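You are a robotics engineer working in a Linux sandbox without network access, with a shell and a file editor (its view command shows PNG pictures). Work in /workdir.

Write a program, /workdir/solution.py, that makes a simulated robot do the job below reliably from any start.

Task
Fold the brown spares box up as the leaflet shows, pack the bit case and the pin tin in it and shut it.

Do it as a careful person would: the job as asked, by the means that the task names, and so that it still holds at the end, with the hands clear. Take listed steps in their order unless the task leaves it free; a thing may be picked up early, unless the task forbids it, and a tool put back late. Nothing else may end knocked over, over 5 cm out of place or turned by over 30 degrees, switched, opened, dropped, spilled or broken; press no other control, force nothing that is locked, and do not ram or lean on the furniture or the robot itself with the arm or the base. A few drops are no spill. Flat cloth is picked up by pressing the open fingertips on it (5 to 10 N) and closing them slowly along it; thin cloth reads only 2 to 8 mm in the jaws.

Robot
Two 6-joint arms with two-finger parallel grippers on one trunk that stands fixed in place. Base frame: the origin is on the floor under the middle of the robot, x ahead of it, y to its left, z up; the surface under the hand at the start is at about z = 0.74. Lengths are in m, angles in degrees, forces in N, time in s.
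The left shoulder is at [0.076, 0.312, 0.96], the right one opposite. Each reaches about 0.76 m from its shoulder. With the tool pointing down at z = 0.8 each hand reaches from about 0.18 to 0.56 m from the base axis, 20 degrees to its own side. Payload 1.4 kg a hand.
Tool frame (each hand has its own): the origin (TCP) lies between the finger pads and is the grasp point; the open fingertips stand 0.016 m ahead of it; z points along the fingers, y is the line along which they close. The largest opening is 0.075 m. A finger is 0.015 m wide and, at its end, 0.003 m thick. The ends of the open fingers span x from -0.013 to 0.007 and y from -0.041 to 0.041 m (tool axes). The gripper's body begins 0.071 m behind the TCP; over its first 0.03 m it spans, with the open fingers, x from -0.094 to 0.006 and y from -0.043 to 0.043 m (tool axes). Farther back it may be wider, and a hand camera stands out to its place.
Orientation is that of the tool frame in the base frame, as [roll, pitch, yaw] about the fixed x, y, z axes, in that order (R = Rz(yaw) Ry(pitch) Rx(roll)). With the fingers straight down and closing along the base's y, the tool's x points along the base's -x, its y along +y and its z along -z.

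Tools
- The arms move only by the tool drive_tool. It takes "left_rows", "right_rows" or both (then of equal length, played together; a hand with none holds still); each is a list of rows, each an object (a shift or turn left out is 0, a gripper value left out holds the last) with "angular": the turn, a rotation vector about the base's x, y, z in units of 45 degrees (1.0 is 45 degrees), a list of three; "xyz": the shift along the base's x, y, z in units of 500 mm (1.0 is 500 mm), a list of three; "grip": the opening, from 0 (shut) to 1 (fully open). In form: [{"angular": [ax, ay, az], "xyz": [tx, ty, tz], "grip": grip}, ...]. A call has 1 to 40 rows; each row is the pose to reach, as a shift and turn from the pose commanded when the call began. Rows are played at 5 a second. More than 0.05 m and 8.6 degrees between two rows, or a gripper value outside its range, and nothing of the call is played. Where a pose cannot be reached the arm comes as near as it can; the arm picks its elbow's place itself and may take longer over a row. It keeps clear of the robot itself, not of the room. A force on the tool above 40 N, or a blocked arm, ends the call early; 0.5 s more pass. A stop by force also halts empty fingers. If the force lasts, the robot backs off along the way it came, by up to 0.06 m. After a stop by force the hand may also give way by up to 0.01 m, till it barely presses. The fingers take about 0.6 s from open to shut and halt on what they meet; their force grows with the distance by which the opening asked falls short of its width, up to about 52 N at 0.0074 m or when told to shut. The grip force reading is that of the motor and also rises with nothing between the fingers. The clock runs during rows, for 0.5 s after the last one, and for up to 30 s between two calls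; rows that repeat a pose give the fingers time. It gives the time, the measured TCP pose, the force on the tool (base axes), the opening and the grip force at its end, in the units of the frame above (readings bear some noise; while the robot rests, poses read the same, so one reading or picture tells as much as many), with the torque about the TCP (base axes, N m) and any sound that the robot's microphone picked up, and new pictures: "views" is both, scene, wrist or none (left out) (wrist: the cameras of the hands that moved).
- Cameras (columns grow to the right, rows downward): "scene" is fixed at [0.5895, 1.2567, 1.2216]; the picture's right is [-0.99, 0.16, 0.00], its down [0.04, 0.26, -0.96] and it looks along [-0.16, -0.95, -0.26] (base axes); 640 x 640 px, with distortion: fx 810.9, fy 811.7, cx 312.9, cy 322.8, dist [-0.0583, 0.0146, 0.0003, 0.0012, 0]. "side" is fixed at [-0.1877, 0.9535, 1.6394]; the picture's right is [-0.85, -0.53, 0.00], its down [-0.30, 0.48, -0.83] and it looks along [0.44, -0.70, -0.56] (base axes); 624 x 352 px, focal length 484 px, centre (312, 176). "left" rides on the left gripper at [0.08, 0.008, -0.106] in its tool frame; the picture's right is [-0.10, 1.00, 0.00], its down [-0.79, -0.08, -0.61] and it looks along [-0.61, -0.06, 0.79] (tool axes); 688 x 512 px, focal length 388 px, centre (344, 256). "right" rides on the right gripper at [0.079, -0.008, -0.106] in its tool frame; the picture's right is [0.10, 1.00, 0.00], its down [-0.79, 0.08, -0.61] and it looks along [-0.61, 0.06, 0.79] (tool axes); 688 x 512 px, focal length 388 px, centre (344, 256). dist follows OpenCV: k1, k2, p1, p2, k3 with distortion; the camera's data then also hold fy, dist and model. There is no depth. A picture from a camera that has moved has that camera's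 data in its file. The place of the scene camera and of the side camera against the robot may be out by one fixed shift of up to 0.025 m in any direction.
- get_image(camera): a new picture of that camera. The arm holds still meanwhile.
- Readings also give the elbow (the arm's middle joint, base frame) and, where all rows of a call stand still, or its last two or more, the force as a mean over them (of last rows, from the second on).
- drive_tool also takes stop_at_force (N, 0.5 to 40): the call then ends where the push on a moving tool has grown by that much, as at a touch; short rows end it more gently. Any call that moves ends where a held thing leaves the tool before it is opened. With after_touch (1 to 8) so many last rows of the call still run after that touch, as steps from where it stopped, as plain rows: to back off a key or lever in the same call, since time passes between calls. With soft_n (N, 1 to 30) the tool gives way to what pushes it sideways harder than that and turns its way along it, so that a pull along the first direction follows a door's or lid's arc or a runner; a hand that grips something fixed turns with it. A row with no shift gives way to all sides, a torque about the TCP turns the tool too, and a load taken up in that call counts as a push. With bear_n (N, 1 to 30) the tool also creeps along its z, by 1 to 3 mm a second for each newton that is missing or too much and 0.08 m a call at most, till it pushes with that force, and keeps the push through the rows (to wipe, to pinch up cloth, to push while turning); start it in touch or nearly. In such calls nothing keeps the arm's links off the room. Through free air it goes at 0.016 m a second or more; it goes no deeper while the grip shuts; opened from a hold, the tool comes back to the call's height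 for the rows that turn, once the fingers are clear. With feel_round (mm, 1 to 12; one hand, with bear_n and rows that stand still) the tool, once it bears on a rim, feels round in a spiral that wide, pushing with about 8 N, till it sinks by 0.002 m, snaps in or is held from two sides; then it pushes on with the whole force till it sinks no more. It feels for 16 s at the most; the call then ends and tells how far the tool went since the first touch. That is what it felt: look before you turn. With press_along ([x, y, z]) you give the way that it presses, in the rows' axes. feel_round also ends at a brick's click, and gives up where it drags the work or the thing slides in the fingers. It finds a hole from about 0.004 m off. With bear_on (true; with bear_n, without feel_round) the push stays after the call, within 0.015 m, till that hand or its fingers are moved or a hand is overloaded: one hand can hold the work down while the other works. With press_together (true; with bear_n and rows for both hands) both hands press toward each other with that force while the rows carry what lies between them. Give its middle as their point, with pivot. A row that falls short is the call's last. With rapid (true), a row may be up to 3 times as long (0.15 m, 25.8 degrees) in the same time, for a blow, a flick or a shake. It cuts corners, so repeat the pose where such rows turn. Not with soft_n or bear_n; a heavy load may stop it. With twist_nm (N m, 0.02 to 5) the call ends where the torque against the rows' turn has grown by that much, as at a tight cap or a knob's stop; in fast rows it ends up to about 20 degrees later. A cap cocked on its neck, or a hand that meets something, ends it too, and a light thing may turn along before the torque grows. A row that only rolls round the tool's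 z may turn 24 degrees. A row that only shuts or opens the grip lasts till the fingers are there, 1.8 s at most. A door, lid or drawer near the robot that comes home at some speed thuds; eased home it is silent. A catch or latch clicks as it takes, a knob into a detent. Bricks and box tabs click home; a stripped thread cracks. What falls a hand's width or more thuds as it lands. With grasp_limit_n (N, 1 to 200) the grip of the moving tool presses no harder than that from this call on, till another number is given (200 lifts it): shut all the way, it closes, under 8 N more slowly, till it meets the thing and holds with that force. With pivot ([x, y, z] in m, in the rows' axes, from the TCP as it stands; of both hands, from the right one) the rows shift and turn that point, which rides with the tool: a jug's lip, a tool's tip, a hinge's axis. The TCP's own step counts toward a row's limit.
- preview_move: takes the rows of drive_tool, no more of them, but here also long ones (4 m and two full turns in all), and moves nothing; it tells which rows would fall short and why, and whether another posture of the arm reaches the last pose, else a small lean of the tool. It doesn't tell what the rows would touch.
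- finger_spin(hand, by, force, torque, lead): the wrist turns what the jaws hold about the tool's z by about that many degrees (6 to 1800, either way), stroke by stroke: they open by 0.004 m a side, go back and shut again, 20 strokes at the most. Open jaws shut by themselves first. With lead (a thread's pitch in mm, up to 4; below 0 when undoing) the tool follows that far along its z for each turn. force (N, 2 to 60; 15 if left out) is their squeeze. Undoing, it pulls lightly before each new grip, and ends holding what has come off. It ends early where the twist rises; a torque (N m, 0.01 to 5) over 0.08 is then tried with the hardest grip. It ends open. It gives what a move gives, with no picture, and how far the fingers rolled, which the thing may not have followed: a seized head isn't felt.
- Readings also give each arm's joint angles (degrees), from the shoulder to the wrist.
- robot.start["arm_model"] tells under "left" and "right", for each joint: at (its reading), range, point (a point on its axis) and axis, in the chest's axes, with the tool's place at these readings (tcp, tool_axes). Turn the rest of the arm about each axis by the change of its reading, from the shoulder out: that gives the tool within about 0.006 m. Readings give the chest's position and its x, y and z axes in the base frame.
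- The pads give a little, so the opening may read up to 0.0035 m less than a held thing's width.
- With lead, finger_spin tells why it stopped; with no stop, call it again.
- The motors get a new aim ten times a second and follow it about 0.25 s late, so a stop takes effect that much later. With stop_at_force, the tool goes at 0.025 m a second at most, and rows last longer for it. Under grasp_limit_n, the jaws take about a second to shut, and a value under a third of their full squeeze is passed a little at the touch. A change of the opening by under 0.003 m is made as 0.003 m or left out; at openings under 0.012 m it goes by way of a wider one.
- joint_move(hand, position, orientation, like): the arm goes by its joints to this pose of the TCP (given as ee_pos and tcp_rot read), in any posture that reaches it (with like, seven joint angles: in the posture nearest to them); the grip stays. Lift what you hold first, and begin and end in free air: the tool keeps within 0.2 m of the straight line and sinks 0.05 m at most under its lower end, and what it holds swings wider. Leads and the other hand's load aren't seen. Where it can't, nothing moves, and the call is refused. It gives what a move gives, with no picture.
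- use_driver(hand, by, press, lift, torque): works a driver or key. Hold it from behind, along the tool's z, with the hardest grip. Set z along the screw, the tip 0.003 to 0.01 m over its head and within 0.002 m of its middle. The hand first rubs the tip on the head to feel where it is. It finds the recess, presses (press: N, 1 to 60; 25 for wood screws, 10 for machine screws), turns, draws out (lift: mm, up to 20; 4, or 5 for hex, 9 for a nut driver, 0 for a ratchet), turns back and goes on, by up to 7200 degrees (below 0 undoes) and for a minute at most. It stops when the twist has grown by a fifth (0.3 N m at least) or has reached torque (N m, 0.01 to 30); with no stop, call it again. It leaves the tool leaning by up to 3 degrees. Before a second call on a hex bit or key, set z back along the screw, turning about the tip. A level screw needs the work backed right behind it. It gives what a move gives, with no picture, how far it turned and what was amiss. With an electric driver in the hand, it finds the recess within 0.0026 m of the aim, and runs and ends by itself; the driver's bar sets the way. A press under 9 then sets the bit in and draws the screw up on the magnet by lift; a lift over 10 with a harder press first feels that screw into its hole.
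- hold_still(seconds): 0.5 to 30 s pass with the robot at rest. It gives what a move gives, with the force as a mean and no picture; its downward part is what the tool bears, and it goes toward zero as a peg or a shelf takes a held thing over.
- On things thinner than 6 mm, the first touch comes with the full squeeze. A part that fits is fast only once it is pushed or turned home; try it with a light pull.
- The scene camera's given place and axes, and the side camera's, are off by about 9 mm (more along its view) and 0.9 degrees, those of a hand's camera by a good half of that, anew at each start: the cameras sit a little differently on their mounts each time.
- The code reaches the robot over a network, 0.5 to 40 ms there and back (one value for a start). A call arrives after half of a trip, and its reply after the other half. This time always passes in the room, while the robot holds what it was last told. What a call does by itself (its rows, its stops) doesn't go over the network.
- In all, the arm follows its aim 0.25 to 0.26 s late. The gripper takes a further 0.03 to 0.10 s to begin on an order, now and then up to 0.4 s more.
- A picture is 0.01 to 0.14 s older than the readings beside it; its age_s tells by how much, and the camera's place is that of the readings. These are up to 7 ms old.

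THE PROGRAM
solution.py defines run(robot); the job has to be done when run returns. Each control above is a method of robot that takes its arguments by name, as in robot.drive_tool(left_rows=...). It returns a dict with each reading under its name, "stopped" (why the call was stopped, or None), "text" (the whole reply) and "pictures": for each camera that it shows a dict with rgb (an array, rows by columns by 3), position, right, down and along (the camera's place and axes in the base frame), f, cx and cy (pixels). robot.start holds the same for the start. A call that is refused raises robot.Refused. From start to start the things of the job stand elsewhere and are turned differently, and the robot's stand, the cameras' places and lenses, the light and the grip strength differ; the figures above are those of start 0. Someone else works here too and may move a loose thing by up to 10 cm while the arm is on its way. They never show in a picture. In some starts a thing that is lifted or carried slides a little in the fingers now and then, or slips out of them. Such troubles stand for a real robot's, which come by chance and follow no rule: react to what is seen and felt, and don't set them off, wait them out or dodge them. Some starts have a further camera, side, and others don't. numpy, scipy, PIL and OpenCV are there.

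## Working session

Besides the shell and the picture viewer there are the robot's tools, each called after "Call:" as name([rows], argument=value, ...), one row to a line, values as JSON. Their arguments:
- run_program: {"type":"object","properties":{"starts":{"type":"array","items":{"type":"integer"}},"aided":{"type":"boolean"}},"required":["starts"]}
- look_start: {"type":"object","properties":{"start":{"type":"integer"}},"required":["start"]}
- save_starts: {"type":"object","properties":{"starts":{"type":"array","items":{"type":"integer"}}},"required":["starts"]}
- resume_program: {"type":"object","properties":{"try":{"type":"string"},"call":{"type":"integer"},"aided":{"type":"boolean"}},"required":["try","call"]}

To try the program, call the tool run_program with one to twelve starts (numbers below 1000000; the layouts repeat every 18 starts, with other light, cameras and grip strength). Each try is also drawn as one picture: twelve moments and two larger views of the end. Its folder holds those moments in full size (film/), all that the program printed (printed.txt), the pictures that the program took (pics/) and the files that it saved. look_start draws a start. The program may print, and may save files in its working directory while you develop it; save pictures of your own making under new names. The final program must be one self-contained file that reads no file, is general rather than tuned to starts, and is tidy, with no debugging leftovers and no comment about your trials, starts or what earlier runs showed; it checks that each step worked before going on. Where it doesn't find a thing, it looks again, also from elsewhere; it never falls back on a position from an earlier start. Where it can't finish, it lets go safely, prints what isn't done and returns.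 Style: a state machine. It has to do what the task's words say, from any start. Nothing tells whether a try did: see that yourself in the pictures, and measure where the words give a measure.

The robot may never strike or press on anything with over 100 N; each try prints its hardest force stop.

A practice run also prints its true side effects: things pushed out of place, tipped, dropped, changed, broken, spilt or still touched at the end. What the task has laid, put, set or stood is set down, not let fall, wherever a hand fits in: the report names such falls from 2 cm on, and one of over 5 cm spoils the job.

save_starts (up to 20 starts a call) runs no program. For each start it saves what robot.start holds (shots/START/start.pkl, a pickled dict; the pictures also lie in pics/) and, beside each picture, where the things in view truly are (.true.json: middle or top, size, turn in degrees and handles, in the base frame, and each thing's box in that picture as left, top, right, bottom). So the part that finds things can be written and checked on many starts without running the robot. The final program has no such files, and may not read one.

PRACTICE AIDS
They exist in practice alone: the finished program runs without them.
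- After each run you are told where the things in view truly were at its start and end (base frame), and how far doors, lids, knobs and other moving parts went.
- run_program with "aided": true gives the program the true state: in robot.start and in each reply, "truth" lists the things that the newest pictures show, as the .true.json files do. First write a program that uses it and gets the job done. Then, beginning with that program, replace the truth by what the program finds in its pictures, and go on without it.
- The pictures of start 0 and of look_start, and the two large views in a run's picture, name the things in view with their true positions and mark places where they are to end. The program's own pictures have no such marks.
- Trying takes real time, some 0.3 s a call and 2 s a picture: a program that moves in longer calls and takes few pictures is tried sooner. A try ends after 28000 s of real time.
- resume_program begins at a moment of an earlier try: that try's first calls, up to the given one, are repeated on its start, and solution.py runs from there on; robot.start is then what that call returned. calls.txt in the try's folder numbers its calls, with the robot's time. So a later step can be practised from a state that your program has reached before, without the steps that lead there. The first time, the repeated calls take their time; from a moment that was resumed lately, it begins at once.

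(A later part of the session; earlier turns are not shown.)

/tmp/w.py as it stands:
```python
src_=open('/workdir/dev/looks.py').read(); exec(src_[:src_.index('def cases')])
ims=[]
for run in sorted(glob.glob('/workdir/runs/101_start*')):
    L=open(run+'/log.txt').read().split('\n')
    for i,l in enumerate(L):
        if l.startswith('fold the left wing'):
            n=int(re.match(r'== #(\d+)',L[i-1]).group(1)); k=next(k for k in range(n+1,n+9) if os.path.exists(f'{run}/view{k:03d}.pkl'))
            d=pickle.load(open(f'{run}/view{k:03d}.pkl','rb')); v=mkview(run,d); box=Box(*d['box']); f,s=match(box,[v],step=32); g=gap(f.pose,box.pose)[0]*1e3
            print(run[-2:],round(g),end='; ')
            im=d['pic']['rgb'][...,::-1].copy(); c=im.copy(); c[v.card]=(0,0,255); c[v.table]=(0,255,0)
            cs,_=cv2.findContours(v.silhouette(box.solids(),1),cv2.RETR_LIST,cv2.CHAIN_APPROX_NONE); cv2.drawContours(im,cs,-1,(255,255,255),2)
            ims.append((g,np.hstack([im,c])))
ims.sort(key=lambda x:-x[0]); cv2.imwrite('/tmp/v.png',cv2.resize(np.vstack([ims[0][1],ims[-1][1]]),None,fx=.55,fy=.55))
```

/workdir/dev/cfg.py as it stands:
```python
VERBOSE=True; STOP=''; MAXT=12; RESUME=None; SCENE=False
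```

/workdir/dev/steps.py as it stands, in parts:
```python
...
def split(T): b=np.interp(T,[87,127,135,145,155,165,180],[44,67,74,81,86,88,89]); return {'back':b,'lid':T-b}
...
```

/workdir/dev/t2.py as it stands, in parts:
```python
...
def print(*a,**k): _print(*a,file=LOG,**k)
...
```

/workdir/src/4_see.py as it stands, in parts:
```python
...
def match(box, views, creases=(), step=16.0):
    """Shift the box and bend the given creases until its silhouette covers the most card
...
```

```bash
cd /workdir; cat > /tmp/z.py <<'E'
import glob,re,sys,numpy as np
for run in sorted(sum((glob.glob(f'/workdir/runs/{p}_*') for p in sys.argv[1:]),[])):
    try: L=open(run+'/log.txt').read()
    except: continue
    o={'l':[],'r':[]}; st=''
    for l in L.split('\n'):
        if l and l[0] not in ' =': st=l
        if re.match('fold the (left|right) (side up|ears)|put the box',st):
            for h,p,f in re.findall(r' ([lr]) \[([^\]]*)\] F\[([^\]]*)\]',l):
                p=list(map(float,p.split())); f=list(map(float,f.split()))
                if f[2]>12 and p[2]<14 and st.startswith('fold'): o[h].append(p[2]-3)
    print(run[14:],int(run.split('start')[1])%18,*[f"{h} {np.round(v,1)}" for h,v in o.items()],L.count('passed its limit')//2, re.findall(r'cal rms \S+ mean \S+ \d+',L)[-1:] )
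E
python3 /tmp/z.py 125 118 114; grep "^cal" runs/125_start173/log.txt runs/125_start155/log.txt runs/125_start191/log.txt runs/125_start167/log.txt| cut -c1-250; grep -n "^TABLE" src/*.py
```

```text
114_start130 4 l [1. 1.] r [-1.2 -1.3] 0 ['cal rms 1.27 mean 0.97 16']
114_start131 5 l [0.2 0.2] r [ 0.3 -0.6] 0 ['cal rms 1.16 mean 0.87 18']
114_start132 6 l [1.3 1.2] r [-1.1 -1. ] 0 ['cal rms 0.78 mean 0.63 18']
114_start134 8 l [1.  0.6] r [-2.  -1.9] 0 ['cal rms 1.08 mean 0.77 18']
114_start135 9 l [2.6 2.9] r [-0.8 -0.6 -0.7] 4 ['cal rms 0.70 mean 0.55 14']
114_start136 10 l [-0.1 -0.2] r [0.4 0.7] 0 ['cal rms 0.98 mean 0.79 18']
114_start137 11 l [3.5 3.8] r [0.1 0.8] 0 ['cal rms 0.89 mean 0.68 16']
114_start138 12 l [0.6 0.8] r [-1.9 -2.3] 0 ['cal rms 0.90 mean 0.69 17']
114_start139 13 l [1.  0.9] r [0.6 0.3] 1 ['cal rms 1.00 mean 0.74 18']
114_start151 7 l [1.7 1.7 1.3] r [0.  0.5] 0 ['cal rms 1.45 mean 0.78 17']
114_start156 12 l [0.9 1. ] r [-1.6 -1.5] 0 ['cal rms 0.83 mean 0.63 18']
114_start169 7 l [2.1 1. ] r [-2.2 -3.2] 1 ['cal rms 1.04 mean 0.76 18']
118_start118 10 l [-1.1 -1.5] r [-0.1 -0.4] 0 ['cal rms 0.99 mean 0.77 17']
118_start126 0 l [ 0.5 -0.1] r [0.2 0. ] 0 ['cal rms 0.95 mean 0.72 17']
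118_start129 3 l [1.2 1.5] r [-2. -3.] 0 ['cal rms 0.92 mean 0.68 17']
118_start136 10 l [-2.1 -2.5] r [-0.8 -0.7] 0 ['cal rms 0.94 mean 0.74 18']
118_start139 13 l [0.4 0.5] r [1.1 0.1] 0 ['cal rms 1.02 mean 0.77 17']
118_start142 16 l [1.5 1.7] r [-1.7 -1.6] 1 ['cal rms 0.95 mean 0.72 18']
118_start143 17 l [2.1 1.8] r [2.5 1.9] 0 ['cal rms 0.81 mean 0.61 16']
118_start156 12 l [1.1 1.2] r [-1.4 -1.5] 0 ['cal rms 0.80 mean 0.59 16']
125_start155 11 l [5.4 5.5] r [-0.2  0.6] 0 ['cal rms 1.08 mean 0.80 17']
125_start165 3 l [0.7 0.9] r [-1.2 -0.6] 0 ['cal rms 0.99 mean 0.75 17']
125_start166 4 l [0.6 0.4] r [-2.7 -2.2] 0 ['cal rms 1.27 mean 0.92 18']
125_start167 5 l [-0.1 -0.1] r [0.1 0. ] 0 ['cal rms 1.01 mean 0.77 18']
125_start168 6 l [2.  2.4] r [-1.2 -1. ] 0 ['cal rms 0.95 mean 0.74 18']
125_start170 8 l [-0.5 -0.5] r [-0.4 -0.7] 0 ['cal rms 1.11 mean 0.88 18']
125_start173 11 l [4.7 5.  4.8] r [-0.9  0.4] 2 ['cal rms 0.86 mean 0.68 16']
125_start191 11 l [3.6 3.7] r [0.  0.2] 0 ['cal rms 0.79 mean 0.59 14']
runs/125_start173/log.txt:cal rms 15.37 mean 3.87 17 [-3.8 -2.2  1.3] [ 0.  -0.   0.1 -3.1 -1.4  2.2] [-1.3 -0.7  5. ] [-4.4 -5.   1.1] [-0.1  0.3  0.3 -1.8  2.   0.2] [1.  1.  7.6]
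runs/125_start173/log.txt:cal rms 0.86 mean 0.68 16 [-3.9 -2.9  1.8] [-0.1 -0.4  0.3 -3.3 -1.5  1.8] [-1.5 -1.7  5.7] [-4.4 -5.1  1.1] [-0.2  0.3  0.3 -1.9  2.   0.3] [1.2 2.  8. ]
runs/125_start155/log.txt:cal rms 1.08 mean 0.80 17 [-4.8  2.  -4.5] [-0.2 -0.6  0.6 -3.4 -1.5  1. ] [-1.7 -1.6  4.9] [ 4.6 -3.6 -3. ] [-0.3  0.1 -0.  -1.3  2.2 -0.6] [1.3 1.9 5.1]
runs/125_start191/log.txt:cal rms 0.79 mean 0.59 14 [-1.4  2.   2.6] [-0.1 -0.4  0.1 -3.2 -1.3  1.1] [-2.  -1.4  4.2] [-1.3  5.9  4.9] [-0.3 -0.1  0.1 -1.3  2.3  0.1] [1.5 1.7 4.7]
runs/125_start167/log.txt:cal rms 1.01 mean 0.77 18 [-1.4  1.4  0.2] [-0.3  0.1  0.4  0.9 -0.8 -2.4] [ 6.9 -0.3 -1.1] [1.  2.8 1.1] [ 0.3 -0.2 -0.5 -1.2  1.1  2.5] [-7.1  0.2  0.4]
src/1_math.py:22:TABLE = 0.74
src/4_see.py:6:TABLE_HUE = np.array([-0.13, -0.17])                       # log(red / green) and log(blue / green) in white light
```

```bash
cd /workdir; grep -n -A14 "^def robust_fit" src/1_math.py; grep -n "calibrated\|self.doubted" src/*.py | cut -c1-150; grep -n "def save" -A4 dev/w.py | cut -c1-200
```

```text
115:def robust_fit(residuals, spread):
116-    """The parameters, expected within `spread` of zero, that make the residuals least; outliers count less."""
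117-    x = np.zeros(len(spread))
118-    for step in range(6):
119-        misses = residuals(x)
120-        if step < 2:
121-            rates = np.array([(residuals(x + nudge) - misses) / 1e-5 for nudge in np.eye(len(x)) * 1e-5])
122-        weighted = rates / (1 + (step >= 2) * (misses / 3) ** 2)
123-        x = x - np.linalg.solve(weighted @ rates.T + np.diag(spread ** -2), weighted @ misses + x / spread ** 2)
124-    return x
125-
126-
127-def on_table(x, y, yaw=0.0):
128-    return pose(turn(Z, yaw), (x, y, TABLE))
129-
src/1_math.py:3:The hand cameras are calibrated on the flat blank and then follow a hinged model
src/2_arm.py:68:    `read` poses are those of the motors, `true` poses are calibrated."""
src/5_base.py:41:        self.calibrated, self.doubted, self.rng = False, None, np.random.default_rng(0)
src/5_base.py:124:        settled = self.doubted is not None and not apart(self.doubted, self.box.pose)
src/5_base.py:126:        self.doubted = self.box.pose if moved else None
src/5_base.py:233:        self.calibrated = True
src/8_job.py:52:        yield State("find the blank", self.calibrated, self.calibrate, tries=3)
src/8_job.py:53:        if not self.calibrated:
src/8_job.py:119:            if self.calibrated and not any(self.attempt(self.look, state.angles) for _ in range(2)):
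53:def save(job,spy):
54-    d={k:v for k,v in job.__dict__.items() if k not in('rig','play','look','box','states','attempt')}
55-    arms={h:{**a.__dict__,'way':a.way.__dict__} for h,a in job.rig.arms.items()}
56-    pickle.dump(dict(d=d,arms=arms,box=job.box and job.box.__dict__,clicks=job.rig.clicks,spy={k:getattr(spy,k) for k in('n','truth','off','seen')}),open(f'state{spy.n}.pkl','wb'))
57-def load(job,spy,f):
```

```bash
cd /workdir; ls; ls src dev; wc -l src/*.py; cat dev/mk.sh; cat dev/go.sh
```

```text
dev
pics
runs
shots
solution.py
src
start0
dev:
6_fold_forks.py
6_fold_twist.py
__pycache__
a.py
b.sh
cal2.py
cal3.py
cal4.py
cal5.py
calfit.py
cfg.py
collect.py
d.py
dry.py
dry2.py
e.py
easels.pkl
flat.py
go.sh
it.py
kin.py
lg.sh
lib0.py
looks.py
marg.py
mk.sh
mont.py
moved.py
o.py
off.py
ov.py
p1_math.py
p2_arm.py
p3_box.py
plans.py
prev.py
q.py
r.py
single.py
split.py
st.py
steps.py
sw.py
t1.py
t2.py
top.py
tr.sh
w.py
x.py
x_rig.py
z.py

src:
1_math.py
2_arm.py
3_box.py
4_see.py
5_base.py
6_fold.py
7_pack.py
8_job.py
  141 src/1_math.py
  273 src/2_arm.py
  120 src/3_box.py
  224 src/4_see.py
  298 src/5_base.py
  523 src/6_fold.py
  192 src/7_pack.py
  127 src/8_job.py
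 1898 total
cd /workdir; cat src/[1-9]_*.py "$@" > solution.py
# usage: go.sh STOP MAXT [run state-call]
cd /workdir; R=None; [ -n "$3" ] && R="'$(ls -d /workdir/runs/$3*|tail -1)/state$4.pkl'"
echo "VERBOSE=${V:-True}; STOP='$1'; MAXT=$2; RESUME=$R; SCENE=${SCENE:-False}" > dev/cfg.py; sh dev/mk.sh dev/w.py dev/cfg.py dev/t2.py $X
```

```bash
cd /workdir; cat src/8_job.py
```

```text
# ---------------------------------------------------------------- the state machine

# the part of the table that the hands need for folding
WORK_ROOM = np.array([(0.2, 0.31), (0.5, 0.36), (0.56, 0.28), (0.48, -0.06), (0.39, -0.105), (0.26, -0.075)])


@dataclass
class State:
    """A step of the job: whether it is done, how to do it, and the angles it is to leave."""
    name: str
    done: bool
    action: Callable
    angles: dict = field(default_factory=dict)
    tries: int = 4


def stages(where, goal):
    """The poses by way of which the box goes to the goal: a long turn is made there, in parts."""
    turned = wrap(yaw_of(goal) - yaw_of(where))
    if abs(turned) < 50:
        return [goal]
    parts = int(abs(turned) / 55) + 1
    return [on_table(*goal[:2, 3], yaw_of(where) + turned * i / parts)
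            for i in range(int(gap(where, goal)[0] < 0.025), parts + 1)]


class Job(Folder, Packer):
    failed = False   # whether the last state ran into trouble

    def swept(self, poses):
        """The table map's cells that the box needs to pass through these poses."""
        return distance_to(footprint([solid for a, b in zip(poses, poses[1:]) for s in np.linspace(0, 1, 12)
                                      for solid in self.box.at(blend(a, b, s)).solids()])) < 0.012

    def placing(self, folding):
        """The states that bring the box to its place and keep the items out of its and the hands' way."""
        goal = LID_PLACE if self.latched else TRAY_PLACE
        distance, angle = gap(self.box.pose, goal)
        slack = 0.4 if self.failed else 2 if not folding else 1.2 if self.box["left side"] > 9 else 0.7
        placed = distance < 0.014 * slack and angle < 4 * slack
        poses = [self.box.pose] + ([self.box.pose] if placed else stages(self.box.pose, goal))
        room = footprint([WORK_ROOM] if folding else [])
        for name in ITEMS:
            yield State(f"move the {name} out of the way",
                        not self.in_the_way(name, self.swept(poses[:2]) | room & placed),
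                        partial(self.move, name, partial(self.plan_parking, name, self.swept(poses) | room)), tries=8)
        yield State("put the box in place", placed,
                    partial(self.slide if self.standing_sides() else self.drag, poses[1]), tries=14)

    def states(self):
        """All states in the leaflet's order."""
        yield State("find the blank", self.calibrated, self.calibrate, tries=3)
        if not self.calibrated:
            return
        box = self.box
        shut, folding = box["back"] + box["lid"] > 170, box["flap"] < 45
        if not shut:
            for name in ITEMS:
                yield State(f"find the {name}", name in self.items, partial(self.find, name), tries=8)
            yield from self.placing(folding)
        if not self.latched:
            for side in SIDES:
                name = side + " side"
                yield State(f"lift the {name}", box[name] > (9 if side in self.lifted else 30),
                            partial(self.lift_side, side), {name: 16}, 8)
                upright = box[name] > (55 if box[side + " back ear"] > 30 else 67)
                yield State(f"fold the {name} up", upright, partial(self.fold_side, side), {name: 77})
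            for side in SIDES:
                ends = [end for end in ("back", "front") if box[f"{side} {end} ear"] < 65]
                yield State(f"fold the {side} ears in", not ends and box[side + " side"] > 69,
                            partial(self.fold_ears, side, ends),
                            {side + " side": 78, side + " front ear": 88, side + " back ear": 88})
            yield State("fold the front up", box["front"] > 30, self.raise_front, {"front": 45})
        yield State("roll the front over until its tabs click", self.latched, self.roll_front,
                    {**ROLLED, "left side": 88, "right side": 88})
        yield State("fold the back up", box["back"] > 32, self.raise_back, {"back": 44, "lid": 1})
        yield State("crease the lid", box["lid"] > 20, self.crease_lid, {"lid": 31})
        for side in SIDES:
            name = side + " wing"
            yield State(f"fold the {name} in", box[name] > 70 and side not in self.unsquared,
                        partial(self.fold_wing if box["flap"] < 20 else self.square_wing, side), {name: 89})
        yield State("fold the flap in", not folding, self.fold_flap, {"flap": 61})
        for name in ITEMS:
            yield State(f"pack the {name}", shut or self.packed(name),
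                        partial(self.move, name, partial(self.plan_packing, name)), tries=8)
        yield State("shut the lid", shut, self.shut, {**swing(180), "flap": 87})

    def back_off(self, side):
        """Stop pushing, let go and draw the hand away."""
        self.rig.relax(side)
        arm = self.rig[side]
        way = arm.way.opened(min(WIDE, arm.opening + 16))
        self.play({side: [way]}, hold=0.6, grasp_limit_n=FULL_GRIP)
        for path in ([way.back(35), way.back(35).up(40)], [way.back(35)], [way.up(50)],
                     [self.homeward(side, way, 30).up(35)]):
            if way.pose[2, 3] < TABLE + 0.22 and self.fits(side, path, leeway=0):
                return self.play({side: path}, 0.08)

    def attempt(self, action, *arguments):
        """Run an action. Gives whether it went through; if not, the hands are left free."""
        try:
            action(*arguments)
            return True
        except Trouble as trouble:
            print("  trouble:", trouble)
        for side in SIDES:
            with suppress(Trouble):
                self.back_off(side)
        return False

    def run(self):
        tries = Counter()
        while state := next((state for state in self.states() if not state.done), None):
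            tries[state.name] += 1
            if tries[state.name] > state.tries:
                break
            print(state.name)
            self.failed = not self.attempt(state.action)
            if self.calibrated and not any(self.attempt(self.look, state.angles) for _ in range(2)):
                break
        self.attempt(self.park, *SIDES)
        undone = [state.name for state in self.states() if not state.done]
        print("Not done: " + "; ".join(undone) if undone else "The box is folded, packed and shut.")


def run(robot):
    Job(robot).run()
```

```bash
cd /workdir; cat src/5_base.py; cat src/2_arm.py
```

```text
# ---------------------------------------------------------------- keeping track

HEAD_ROOM = 1.01   # nothing on the table is higher than this
ARM_ERRORS = np.repeat((0.005, 0.007, 0.01, 0.035, 0.006, 0.005), 3)   # their usual sizes, as in Arm.calibrate


def parked(side):
    return Way(pose(hand(0, 28), (0.24, SIDES[side] * 0.32, 1.05)), WIDE)


def viewpoint(target, heading, out, height, roll=0.0):
    """The hand's waypoint for a picture of `target` from `out` short of it and `height` above it."""
    rot = hand(heading, bearing((height, out)) - 26) @ turn(Z, roll)
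    eye = np.r_[target[:2], TABLE + height] - turn(Z, heading) @ X * out
    return Way(pose(rot, eye - rot @ (0.08, 0, -0.106)), WIDE)


def between(ways, spacing=0.025):
    """The waypoints with others put in between them."""
    dense = ways[:1]
    for a, b in zip(ways, ways[1:]):
        distance, angle = gap(a.pose, b.pose)
        count = int(max(distance / spacing, angle / 15)) + 1
        dense += [a.toward(b, (i + 1) / count) for i in range(count)]
    return dense


def apart(a, b):
    distance, angle = gap(a, b)
    return distance > 0.018 or angle > 8


class Bench:
    """The robot at its table: what it knows of the room, the box and the items, and how it finds out."""

    def __init__(self, robot):
        self.rig, self.box, self.items = Rig(robot), None, {}
        self.play = self.rig.play
        x, y = MAP_FROM[:, None, None] + np.indices(MAP_SHAPE) * CELL
        self.room = distance_to((x > 0.65) | (x > 0.29) & (y < -0.19))
        self.calibrated, self.doubted, self.rng = False, None, np.random.default_rng(0)

    @property
    def latched(self):
        """Whether the front's tabs have been heard to click."""
        return self.rig.clicks > 0

    def inside(self, name):
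        """Whether the item lies within the box's walls."""
        if name not in self.items or self.box["top"] < 30:
            return False
        u, v, _ = apply(inv(self.box.pose), self.items[name][:3, 3]) / MM
        return abs(u) < FOLD and abs(v) < SIDE_FOLD

    def note_box(self, box):
        """Take this to be the box now; what lies in it has gone along."""
        for name in filter(self.inside, ITEMS):
            self.items[name] = box.pose @ inv(self.box.pose) @ self.items[name]
        self.box = box

    def obstacles(self, but=None):
        """Points on the box and on the items, except the one named."""
        points = [self.box.edges()[0]] if self.box else [np.zeros((1, 3))]
        for name, where in self.items.items():
            if name != but:
                grid = product(np.linspace(-0.5, 0.5, 8), np.linspace(-0.5, 0.5, 6), (0.5, 1))
                points.append(apply(where, np.array(list(grid)) * ITEMS[name] * MM))
        return cKDTree(np.vstack(points))

    def leeway(self, points):
        """How far the points keep from the deck and from the ground plan of what stands in the room (m)."""
        x, _, z = points.T
        return min(np.maximum(x - PLATFORM[0], z - PLATFORM[1]).min() + 0.008, z.min() - TABLE + 0.01,
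                   np.maximum(look_up(self.room, points), z - HEAD_ROOM).min())

    def fits(self, side, ways, avoid=None, leeway=0.008):
        """Whether the hand can follow these waypoints clear of the room and of the points to avoid."""
        q = None
        for way in between(ways):
            points = way.hull()
            if self.leeway(points) < leeway or avoid is not None and avoid.query(points)[0].min() < 0.007:
                return False
            q, margin = self.rig[side].reach(way, q)
            if margin < 3 or q[ELBOW] < np.radians(20):
                return False
        return True

    def risen(self, side, mm=0):
        """The hand's waypoint, free of any push, so much higher."""
        return self.rig[side].way.pressing(0).up(mm)

    def lift(self, *sides, by=70):
        self.play({side: [self.risen(side), self.risen(side, 10), self.risen(side, by)] for side in sides}, 0.12)

    def homeward(self, side, way, mm):
        return way.moved(pose(p=turn(Z, self.rig[side].facing(way.pose[:3, 3])) @ X * -mm * MM))

    def route(self, side, goal):
        """Waypoints to the goal through free air: straight if that is clear, else over the top."""
        def overhead(way):
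            foot, facing = self.rig[side].points[0, :2], self.rig[side].facing(way.pose[:3, 3])
            spot = foot + unit(way.pose[:2, 3] - foot) * min(np.linalg.norm(way.pose[:2, 3] - foot), 0.44)
            return Way(pose(hand(facing, 25), (*spot, 1.04)), way.opening)

        now, avoid = self.risen(side), self.obstacles()
        rise = max(0, min(TABLE + 0.15, goal.pose[2, 3]) - now.pose[2, 3]) / MM
        starts = (self.homeward(side, now.up(rise), mm) for mm in (0, 30, 60))
        start = next((way for way in starts if self.rig[side].reach(way)[1] > 0), now)
        leeway = min(0.012, self.leeway(start.hull()), self.leeway(goal.hull())) - 0.004
        for via in ([], [overhead(goal)], [overhead(start)]):
            if self.fits(side, between([start, *via, goal])[1:-1], avoid, leeway):
                return [start, *via, goal]
        return [start, overhead(start), overhead(goal), goal]

    def travel(self, ways):
        self.rig.reset(*ways)
        self.play({side: self.route(side, way) for side, way in ways.items()}, 0.2, hold=0.4)
        if any(gap(self.rig[side].tool, way.pose)[0] > 0.025 for side, way in ways.items()):
            raise Shortfall("a hand has not arrived")

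    def confirm(self, side):
        """See from where this hand is that the box has not been moved.
        A doubt that a proper look has settled is not raised again at once."""
        settled = self.doubted is not None and not apart(self.doubted, self.box.pose)
        moved = not settled and apart(match(self.box, [self.rig.view(side)], step=32)[0].pose, self.box.pose)
        self.doubted = self.box.pose if moved else None
        if moved:
            raise Trouble("the box is not where it was")

    def approach(self, ways):
        """Travel to waypoints over the box, and have the first hand look at it from there."""
        self.travel(ways)
        self.confirm(next(iter(ways)))

    def haul(self, tracks, newtons):
        """Press fingertips on a thing and take it along their tracks. The soft arms trail, so they are led on."""
        paths = {side: [track[0], track[0].pressing(newtons)] for side, track in tracks.items()}
        for side, track in tracks.items():
            for a, b in zip(track, track[1:]):
                push = newtons * (0.55 * unit(b.pose[:3, 3] - a.pose[:3, 3]) - Z)
                paths[side] += [replace(a.toward(b, s), push=push) for s in (0.2, 1)]
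        self.play({side: [track[0].up(12)] for side, track in tracks.items()}, 0.15)
        self.play(paths, 0.06)
        for _ in range(3):
            lags = {side: (path[-1].pose - self.rig[side].tool)[:3, 3] * (1, 1, 0) for side, path in paths.items()}
            if max(map(np.linalg.norm, lags.values())) < 0.003:
                break
            self.play({side: [replace(self.rig[side].way, push=self.rig[side].way.push + np.clip(250 * lag, -2, 2))]
                       for side, lag in lags.items()})
        self.play({side: [path[-1].pressing(newtons), path[-1].pressing(0), path[-1].pressing(0).up(15)]
                   for side, path in paths.items()}, 0.06)

    def park(self, *sides):
        self.travel({side: parked(side) for side in sides})

    def survey(self):
        """Pictures of the whole table."""
        views = []
        for x, y in ((0.27, 0.30), (0.30, 0.13)):
            self.travel({side: Way(pose(hand(0, 8), (x, e * y, 1.04)), WIDE) for side, e in SIDES.items()})
            views += [self.rig.view(side) for side in SIDES]
        return views

    def posture(self, side, box, roll):
        """A waypoint, drawn at random, from which the hand sees the blank with its wrist rolled about so far."""
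        arm, rng = self.rig[side], self.rng
        for _ in range(120):
            target = apply(box.pose, (rng.uniform(-0.02, 0.08), 0, 0))
            rot = (turn(Z, arm.facing(target)) @ turn(Y, -rng.uniform(0, 32)) @ turn(X, rng.uniform(-25, 25))
                   @ turn(Z, arm.sign * roll * rng.uniform(0.8, 1)) @ DOWN)
            eye = target - rot @ (-0.38, 0, 0.92) * rng.uniform(0.21, 0.31)
            way = Way(pose(rot, eye - rot @ (0.08, 0, -0.106)), WIDE)
            x, y, z = way.pose[:3, 3]
            if z > TABLE + 0.07 and arm.sign * y > -0.12 and x > 0.22 and self.fits(side, [way, arm.way]):
                return way

    def blank_views(self, side, box):
        """Pictures of the flat blank from postures that between them move every joint,
        each with the blank's pose as it sees it."""
        sights, rolls = [], (0, -40, -75, -100, -20, 35, 70, 100, 30)
        for count, roll in enumerate(rolls * 2):
            if count >= len(rolls) and len(sights) >= 7:
                break
            if way := self.posture(side, box, roll):
                try:
                    self.play({side: [way]}, 0.2, hold=0.4)
                except Shortfall:
                    self.rig.relax(side)
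                view = self.rig.view(side)
                found, borders, share = refine(match(box, [view])[0], [view], free=range(6),
                                               reaches=(24, 14, 8, 5, 3, 3))
                if borders > 100 and share > 0.92:
                    sights.append((view, inv(view.eye) @ found.pose))
        return sights

    def calibrate(self):
        """Find the blank, and the errors of the arms that make all pictures of it agree."""
        box = search(Box(np.eye(4)), self.survey())
        if box is None:
            raise Trouble("no blank in sight")
        sights = []
        for side in ("right", "left"):
            self.park(OTHER[side])
            sights += self.blank_views(side, box)
        if min(sum(view.arm is self.rig[side] for view, _ in sights) for side in SIDES) < 5:
            raise Trouble("too few good pictures of the blank")

        def residuals(x):
            for arm, errors in zip(self.rig.arms.values(), x[3:].reshape(2, 18)):
                arm.calibrate(errors)
            self.box, misses = box.at(box.pose @ twist((x[0], x[1], 0, 0, 0, x[2]))), []
            for view, seen in sights:
                miss = seen @ inv(self.box.pose) @ view.arm.eye(view.q)
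                turned = logm(miss[:3, :3])
                misses += [(miss[:3, 3] + np.cross(turned, (0, 0, 0.15))) / 0.0005, turned / np.radians(0.15)]
            return np.concatenate(misses)

        for spare in (2, 1, 0):
            fit = robust_fit(residuals, np.r_[0.05, 0.05, 0.1, ARM_ERRORS, ARM_ERRORS])
            misfits = np.abs(residuals(fit)).reshape(-1, 6).mean(1)
            if not spare or misfits.max() < 3:
                break
            del sights[misfits.argmax()]
        agreed = misfits.mean() < 1.5
        residuals(fit * agreed)
        for arm in self.rig.arms.values():
            arm.way = replace(arm.way, pose=arm.truly(arm.read_joints(arm.command)))
        if not agreed:
            raise Trouble("the pictures of the blank disagree")
        for view, _ in sights:
            view.eye = view.arm.eye(view.q)
        self.map_room([view for view, _ in sights] + self.survey())
        self.calibrated = True

    def map_room(self, views):
        """Note the items, and take as free only what shows bare table, the blank or an item."""
        for name in ITEMS:
            self.note_item(name, views)
        loose = self.box.solids() + [item_solid(name, where) for name, where in self.items.items()]
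        free = np.any([view.mapped(view.table) for view in views], 0) | (distance_to(footprint(loose)) < 0.012)
        free[:round((0.28 - MAP_FROM[0]) / CELL)] = True
        self.room = distance_to(cv2.morphologyEx((~free).astype(np.uint8), cv2.MORPH_OPEN, np.ones((9, 9))) > 0)

    def note_item(self, name, views):
        """Note the item's pose from the picture that shows it best. Gives the misfit there (mm)."""
        found = [item for item in (find_item(name, view) for view in views) if item]
        where, misfit = min(found, key=lambda item: item[1], default=(None, np.inf))
        if misfit < 30:
            self.items[name] = where
        return misfit

    def lookouts(self, side):
        """The waypoints from which this hand can look at the box, the best first."""
        e, target = SIDES[side], apply(self.box.pose, (0.015, 0, 0))
        ways = (viewpoint(target + Y * e * aside, -e * heading, out, height) for heading, out, height, aside in
                ((78, 0.215, 0.27, 0), (55, 0.2, 0.3, 0.04), (95, 0.2, 0.31, 0.03), (30, 0.15, 0.31, 0.07)))
        return (way for way in ways if self.fits(side, [way]))

    def look(self, expected=None, sides=SIDES):
        """Find the box again, how its lid stands, and how far the creases are bent that were to come
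        to the expected angles."""
        raised_lid = {name: self.box[name] for name in ("back", "lid") if self.box["back"] > 20}
        expected, views = {**raised_lid, **(expected or {})}, []
        self.box = self.box.at(on_table(*self.box.pose[:2, 3], yaw_of(self.box.pose)))
        lookouts = {side: self.lookouts(side) for side in sides}
        for attempt in range(3):
            ways = {side: way for side in sides if (way := next(lookouts[side], None))}
            if ways:
                self.travel(ways)
                views += [self.rig.view(side) for side in ways]
            if attempt == 2 and len(sides) == 2:
                views += self.survey()
            guesses = [self.box.bent(expected), self.box] if expected else [self.box]
            if attempt:
                guesses += [found for guess in guesses if (found := search(guess, views))]
            box, borders, share = fitted(guesses, views, expected)
            if borders > 60 * len(sides) and share > 0.7:
                self.note_box(box)
                self.check_front(views)
                for name in ITEMS:
                    self.glimpse(name, views)
                return views
        raise Trouble("the box is not to be seen")

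    def check_front(self, views):
        """Forget the tabs' clicks if the front is seen to have sprung open again."""
        if self.latched:
            upright, sprung = (match(self.box.bent(angles), views, step=4)[1] for angles in (ROLLED, SPRUNG))
            if sprung > upright + 200:
                self.box, self.rig.clicks = self.box.bent(SPRUNG), 0

    def glimpse(self, name, views):
        """Note the item's pose if one of the pictures shows all of it."""
        known = dict(self.items)
        if self.note_item(name, views) > 8:
            self.items = known


# ---------------------------------------------------------------- arms

JOINTS, ELBOW = [0, 1, 3, 4, 5, 6], 2
JOINT_STIFFNESS = np.array([80.0, 80.0, 80.0, 10.0, 10.0, 10.0])  # N m / rad
JOINT_PLAY = 0.004                     # rad by which friction makes a joint trail
JOINT_SAG = np.array([0.0, 0.024, 0.03, 0.11, 0.13, 0.1])         # rad for each m of the hand's lever
HAND_WEIGHT = (-0.02, 0.0, -0.113)     # where the hand's weight acts, tool frame
WIDE = 75.0                            # the largest opening, mm
FULL_GRIP = 200                        # lifts the limit on the grip's force
TIP = np.array([-0.002, 0.0, 0.016])   # between the fingertips, tool frame
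PLATFORM = (0.19, 0.855)               # the robot's deck lies behind this x and below this z


@dataclass(frozen=True)
class Way:
    """A waypoint: the true tool pose, the opening (mm), and the force (base axes)
    that the tool is to exert at `point` (tool frame)."""
    pose: np.ndarray
    opening: float = 0.0
    push: np.ndarray = field(default_factory=lambda: np.zeros(3))
    point: np.ndarray = field(default_factory=TIP.copy)

    def moved(self, motion):
        return replace(self, pose=motion @ self.pose)

    def up(self, mm):
        return self.moved(pose(p=Z * mm * MM))

    def back(self, mm):
        return replace(self, pose=self.pose @ pose(p=-Z * mm * MM))

    def opened(self, mm):
        return replace(self, opening=mm)

    def pressing(self, newtons):
        return replace(self, push=-Z * newtons)

    def toward(self, other, s):
        return Way(blend(self.pose, other.pose, s), self.opening + s * (other.opening - self.opening),
                   self.push + s * (other.push - self.push), self.point + s * (other.point - self.point))

    def hull(self):
        """Points on the gripper's body, wrist, camera and fingers, base frame."""
        points = list(product(np.linspace(-94, 6, 7), np.linspace(-43, 43, 6), (-71, -101)))
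        points += [(32 * cos(a), 32 * sin(a), z) for a in range(0, 360, 45) for z in (-120, -150, -180, -210)]
        points += product((65, 95), (-15, 15), (-121, -91))
        for back in np.linspace(0, 87, 8):
            thick = 3 + min(0.38 * back, 25)
            points += [(x, e * (self.opening / 2 + y), 16 - back) for e in (1, -1) for y in (0, thick)
                       for x in np.linspace(-8 - min(0.7 * back, 45), 5, 3)]
        return apply(self.pose, np.array(points) * MM)


def touch(frame, spot, rot, opening=0.0, push=(0, 0, 0), at=(0, 0, 0)):
    """The waypoint that brings the point `at` (mm from between the fingertips, tool axes)
    to `spot` (mm). Spot, orientation and push are given in `frame`."""
    point = TIP + np.array(at) * MM
    return Way(frame @ pose(rot, np.array(spot) * MM - rot @ point), opening, frame[:3, :3] @ push, point)


def camera_pose(picture):
    axes = np.array([picture["right"], picture["down"], picture["along"]]).T
    return pose(squared(axes), picture["position"])


class Arm:
    """One arm: its kinematics, its calibration and what it was last told.
    `read` poses are those of the motors, `true` poses are calibrated."""

    def __init__(self, start, side):
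        self.side, self.sign, self.casts = side, SIDES[side], []
        model, chest = start["arm_model"][side], np.array(start["chest position"])
        self.q0 = np.radians(np.array(model["at"])[JOINTS])
        self.limits = np.radians(np.array(model["range"])[JOINTS])
        self.points = np.array(model["point"])[JOINTS] + chest
        self.axes = np.array([unit(a) for a in np.array(model["axis"])[JOINTS]])
        self.tool0 = pose(squared(np.array(model["tool_axes"]).T), model["tcp"] + chest)
        self.calibrate(np.zeros(18))
        self.take(start)
        self.mount = inv(self.read) @ camera_pose(start["pictures"][side])
        self.settle()

    def calibrate(self, errors):
        """Adopt the errors of the camera's mount, of the joints' zeros and of the arm's foot, six each."""
        self.mount_error, self.offsets = twist(errors[:6]), errors[6:12]
        self.foot_error = pose(p=self.points[0]) @ twist(errors[12:]) @ pose(p=-self.points[0])

    def take(self, reply):
        key = self.side + "_"
        rot = Rotation.from_euler("xyz", reply[key + "tcp_rot"], degrees=True)
        self.read = pose(rot.as_matrix(), reply[key + "ee_pos"])
        self.joints = list(reply[key + "joint angles"])
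        self.q = np.radians(np.array(self.joints)[JOINTS])
        self.opening, self.squeeze = reply[key + "grip_width"] / MM, reply[key + "gripper_force"]

    def settle(self):
        """Take the measured pose as the commanded one."""
        self.command, self.way, self.adrift = self.read, Way(self.tool, self.opening), False
        self.aim, self.lead = self.reach(self.way, self.q)[0], np.zeros(6)

    def chain(self, q):
        """Tool pose, joint axes and joint points for joint angles q."""
        r, p, axes, points = np.eye(3), np.zeros(3), [], []
        for axis, point, angle in zip(self.axes, self.points, q - self.q0):
            axes.append(r @ axis)
            points.append(r @ point + p)
            step = expm(axis * angle)
            p = p + r @ (point - step @ point)
            r = r @ step
        return pose(r, p) @ self.tool0, np.array(axes), np.array(points)

    def fk(self, q):
        return self.chain(q)[0]

    def ik(self, target, q=None):
        """Joint angles for a pose and their margin to the limits (degrees; < 0: out of reach)."""
        if q is None:
            q = [-self.sign * np.radians(self.facing(target[:3, 3])), 0.6, 1.0, 1.0, 1.57, 0.0]
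        q, weight = np.array(q, float), np.array([1, 1, 1, 0.2, 0.2, 0.2])
        for _ in range(25):
            t, axes, points = self.chain(q)
            error = np.r_[target[:3, 3] - t[:3, 3], logm(target[:3, :3] @ t[:3, :3].T)]
            if np.abs(error).max() < 2e-5:
                q[5] = np.radians(wrap(np.degrees(q[5])))
                read = q - self.offsets
                return q, np.degrees(min((read - self.limits[:, 0]).min(), (self.limits[:, 1] - read).min()))
            jac = np.vstack([np.cross(axes, t[:3, 3] - points).T, axes.T]) * weight[:, None]
            step = np.linalg.solve(jac.T @ jac + 1e-6 * np.eye(6), jac.T @ (error * weight))
            q += step * min(1, 0.5 / np.abs(step).max())
        return q, -90.0

    def reach(self, way, q=None):
        """The true joint angles for a waypoint, and their margin."""
        return self.ik(inv(self.foot_error) @ way.pose, q)

    def torques(self, q, point, force):
        """The joint torques of a force (base axes) at a point of the tool."""
        t, axes, points = self.chain(q)
        return (np.cross(apply(t, point) - points, force) * axes).sum(1)

    def misreading(self, q):
        """By how much the true joint angles exceed the motors' readings."""
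        return self.offsets + JOINT_SAG * self.torques(q, HAND_WEIGHT, -Z)

    def truly(self, q):
        """The true tool pose at the joint readings q."""
        return self.foot_error @ self.fk(q + self.misreading(q))

    def facing(self, point):
        """The bearing of a point from the arm's foot."""
        return bearing(point[:2] - self.points[0, :2])

    def read_joints(self, read):
        return self.ik(read, self.q)[0]

    @property
    def tool(self):
        return self.truly(self.read_joints(self.read))

    def eye(self, q):
        """The true camera pose at the joint readings q."""
        return self.truly(q) @ self.mount @ self.mount_error

    def commands(self, ways):
        """The poses to command along these waypoints: the soft joints are led by
        their play and wound up by the torque that the push takes."""
        poses, aim, lead = [], self.aim, self.lead
        for way in ways:
            q, margin = self.reach(way, aim)
            if margin < -5:
                raise Trouble(f"the {self.side} hand cannot reach")
            lead, aim = np.clip(lead + 2 * (q - aim), -JOINT_PLAY, JOINT_PLAY), q
            wind_up = self.torques(q, way.point, way.push) / JOINT_STIFFNESS
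            poses.append((self.fk(q - self.misreading(q - self.offsets) + lead + wind_up), way, aim, lead))
        return poses

    def row(self, command, opening):
        return {"xyz": list((command[:3, 3] - self.command[:3, 3]) / 0.5),
                "angular": list(np.degrees(logm(command[:3, :3] @ self.command[:3, :3].T)) / 45),
                "grip": float(np.clip(opening / WIDE, 0, 1))}


class Rig:
    """Both arms, moved along waypoints."""

    def __init__(self, robot):
        self.robot, self.clicks = robot, 0
        self.arms = {side: Arm(robot.start, side) for side in SIDES}

    def __getitem__(self, side):
        return self.arms[side]

    def rows(self, paths, speed, spin):
        """Waypoints at 5 a second; hands pass their n-th waypoints together."""
        now, rows = {side: self[side].way for side in paths}, {side: [] for side in paths}
        for i in range(max(map(len, paths.values()))):
            then, seconds = {side: path[min(i, len(path) - 1)] for side, path in paths.items()}, 0.2
            for a, b in zip(now.values(), then.values()):
                distance, angle = gap(a.pose, b.pose)
                seconds = max(seconds, distance / speed, angle / spin, abs(a.opening - b.opening) / 125,
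                              np.linalg.norm(a.push - b.push) / 12.5)
            count = int(np.ceil(seconds * 5 - 1e-6))
            for side in paths:
                rows[side] += [now[side].toward(then[side], (j + 1) / count) for j in range(count)]
            now = then
        return rows

    def play(self, paths, speed=0.1, spin=35, hold=0.2, carrying=False, **options):
        """Move along the paths (side -> waypoints) and rest for `hold` seconds."""
        todo = self.rows(paths, speed, spin)
        todo = {side: self[side].commands(ways + ways[-1:] * round(hold * 5)) for side, ways in todo.items()}
        while count := min(40, *map(len, todo.values())):
            rows = {side + "_rows": [self[side].row(step[0], step[1].opening) for step in steps[:count]]
                    for side, steps in todo.items()}
            reply = self.call(self.robot.drive_tool, **rows, **options)
            lost = not carrying and re.search(r"row (\d+).*held thing left", reply["stopped"] or "")
            if reply["stopped"] and not lost:
                raise Trouble(reply["stopped"])
            self.note_shortfall(reply["text"])
            if lost:
                row = min(count, int(lost.group(1)))
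                return self.go_on({side: [step[1] for step in steps[row - 1:]] for side, steps in todo.items()})
            for side, steps in todo.items():
                arm = self[side]
                arm.command, arm.way, arm.aim, arm.lead = steps[count - 1]
                del steps[:count]

    def go_on(self, paths):
        """Card also leaves the jaws by design. The stop that follows leaves both hands slack,
        so they take up their pushes again and finish the move; its caller reads the opening."""
        paths = {side: paths.get(side, [arm.way]) for side, arm in self.arms.items()}
        for side, arm in self.arms.items():
            arm.settle()
            arm.way, arm.adrift = arm.way.opened(paths[side][0].opening), True
        self.play(paths, 0.2, hold=0)

    def note_shortfall(self, text):
        """Rows may fall a little short; the hand's command is then to be taken anew."""
        for side, report in re.findall(r"(left|right) hand out of reach(.*)", text):
            misses = np.array(re.findall(r"short by ([\d.]+) m and ([\d.]+)", report), float)
            if not len(misses) or (misses > (0.012, 10)).any():
                raise Shortfall(f"the {side} hand fell short")
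            self[side].adrift = True

    def call(self, control, **arguments):
        try:
            reply = control(**arguments)
        except self.robot.Refused as refusal:
            raise Trouble(f"refused: {refusal}")
        for arm in self.arms.values():
            arm.take(reply)
        self.clicks += "click" in reply["text"]
        return reply

    def relax(self, *sides):
        """Command the hands to where they are, so that they don't push and their commands are known."""
        for side in sides:
            arm = self[side]
            read, angles = arm.read, Rotation.from_matrix(arm.read[:3, :3]).as_euler("xyz", degrees=True)
            self.call(self.robot.joint_move, hand=side, position=list(read[:3, 3]), orientation=list(angles),
                      like=arm.joints)
            arm.settle()
            arm.command = read

    def reset(self, *sides):
        """Relax those of the hands whose commands are not known."""
        self.relax(*(side for side in sides if self[side].adrift))

    def view(self, side):
        arm, picture = self[side], self.robot.get_image(camera=side)["pictures"][side]
        return View(picture, arm, arm.read_joints(camera_pose(picture) @ inv(arm.mount)))
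```

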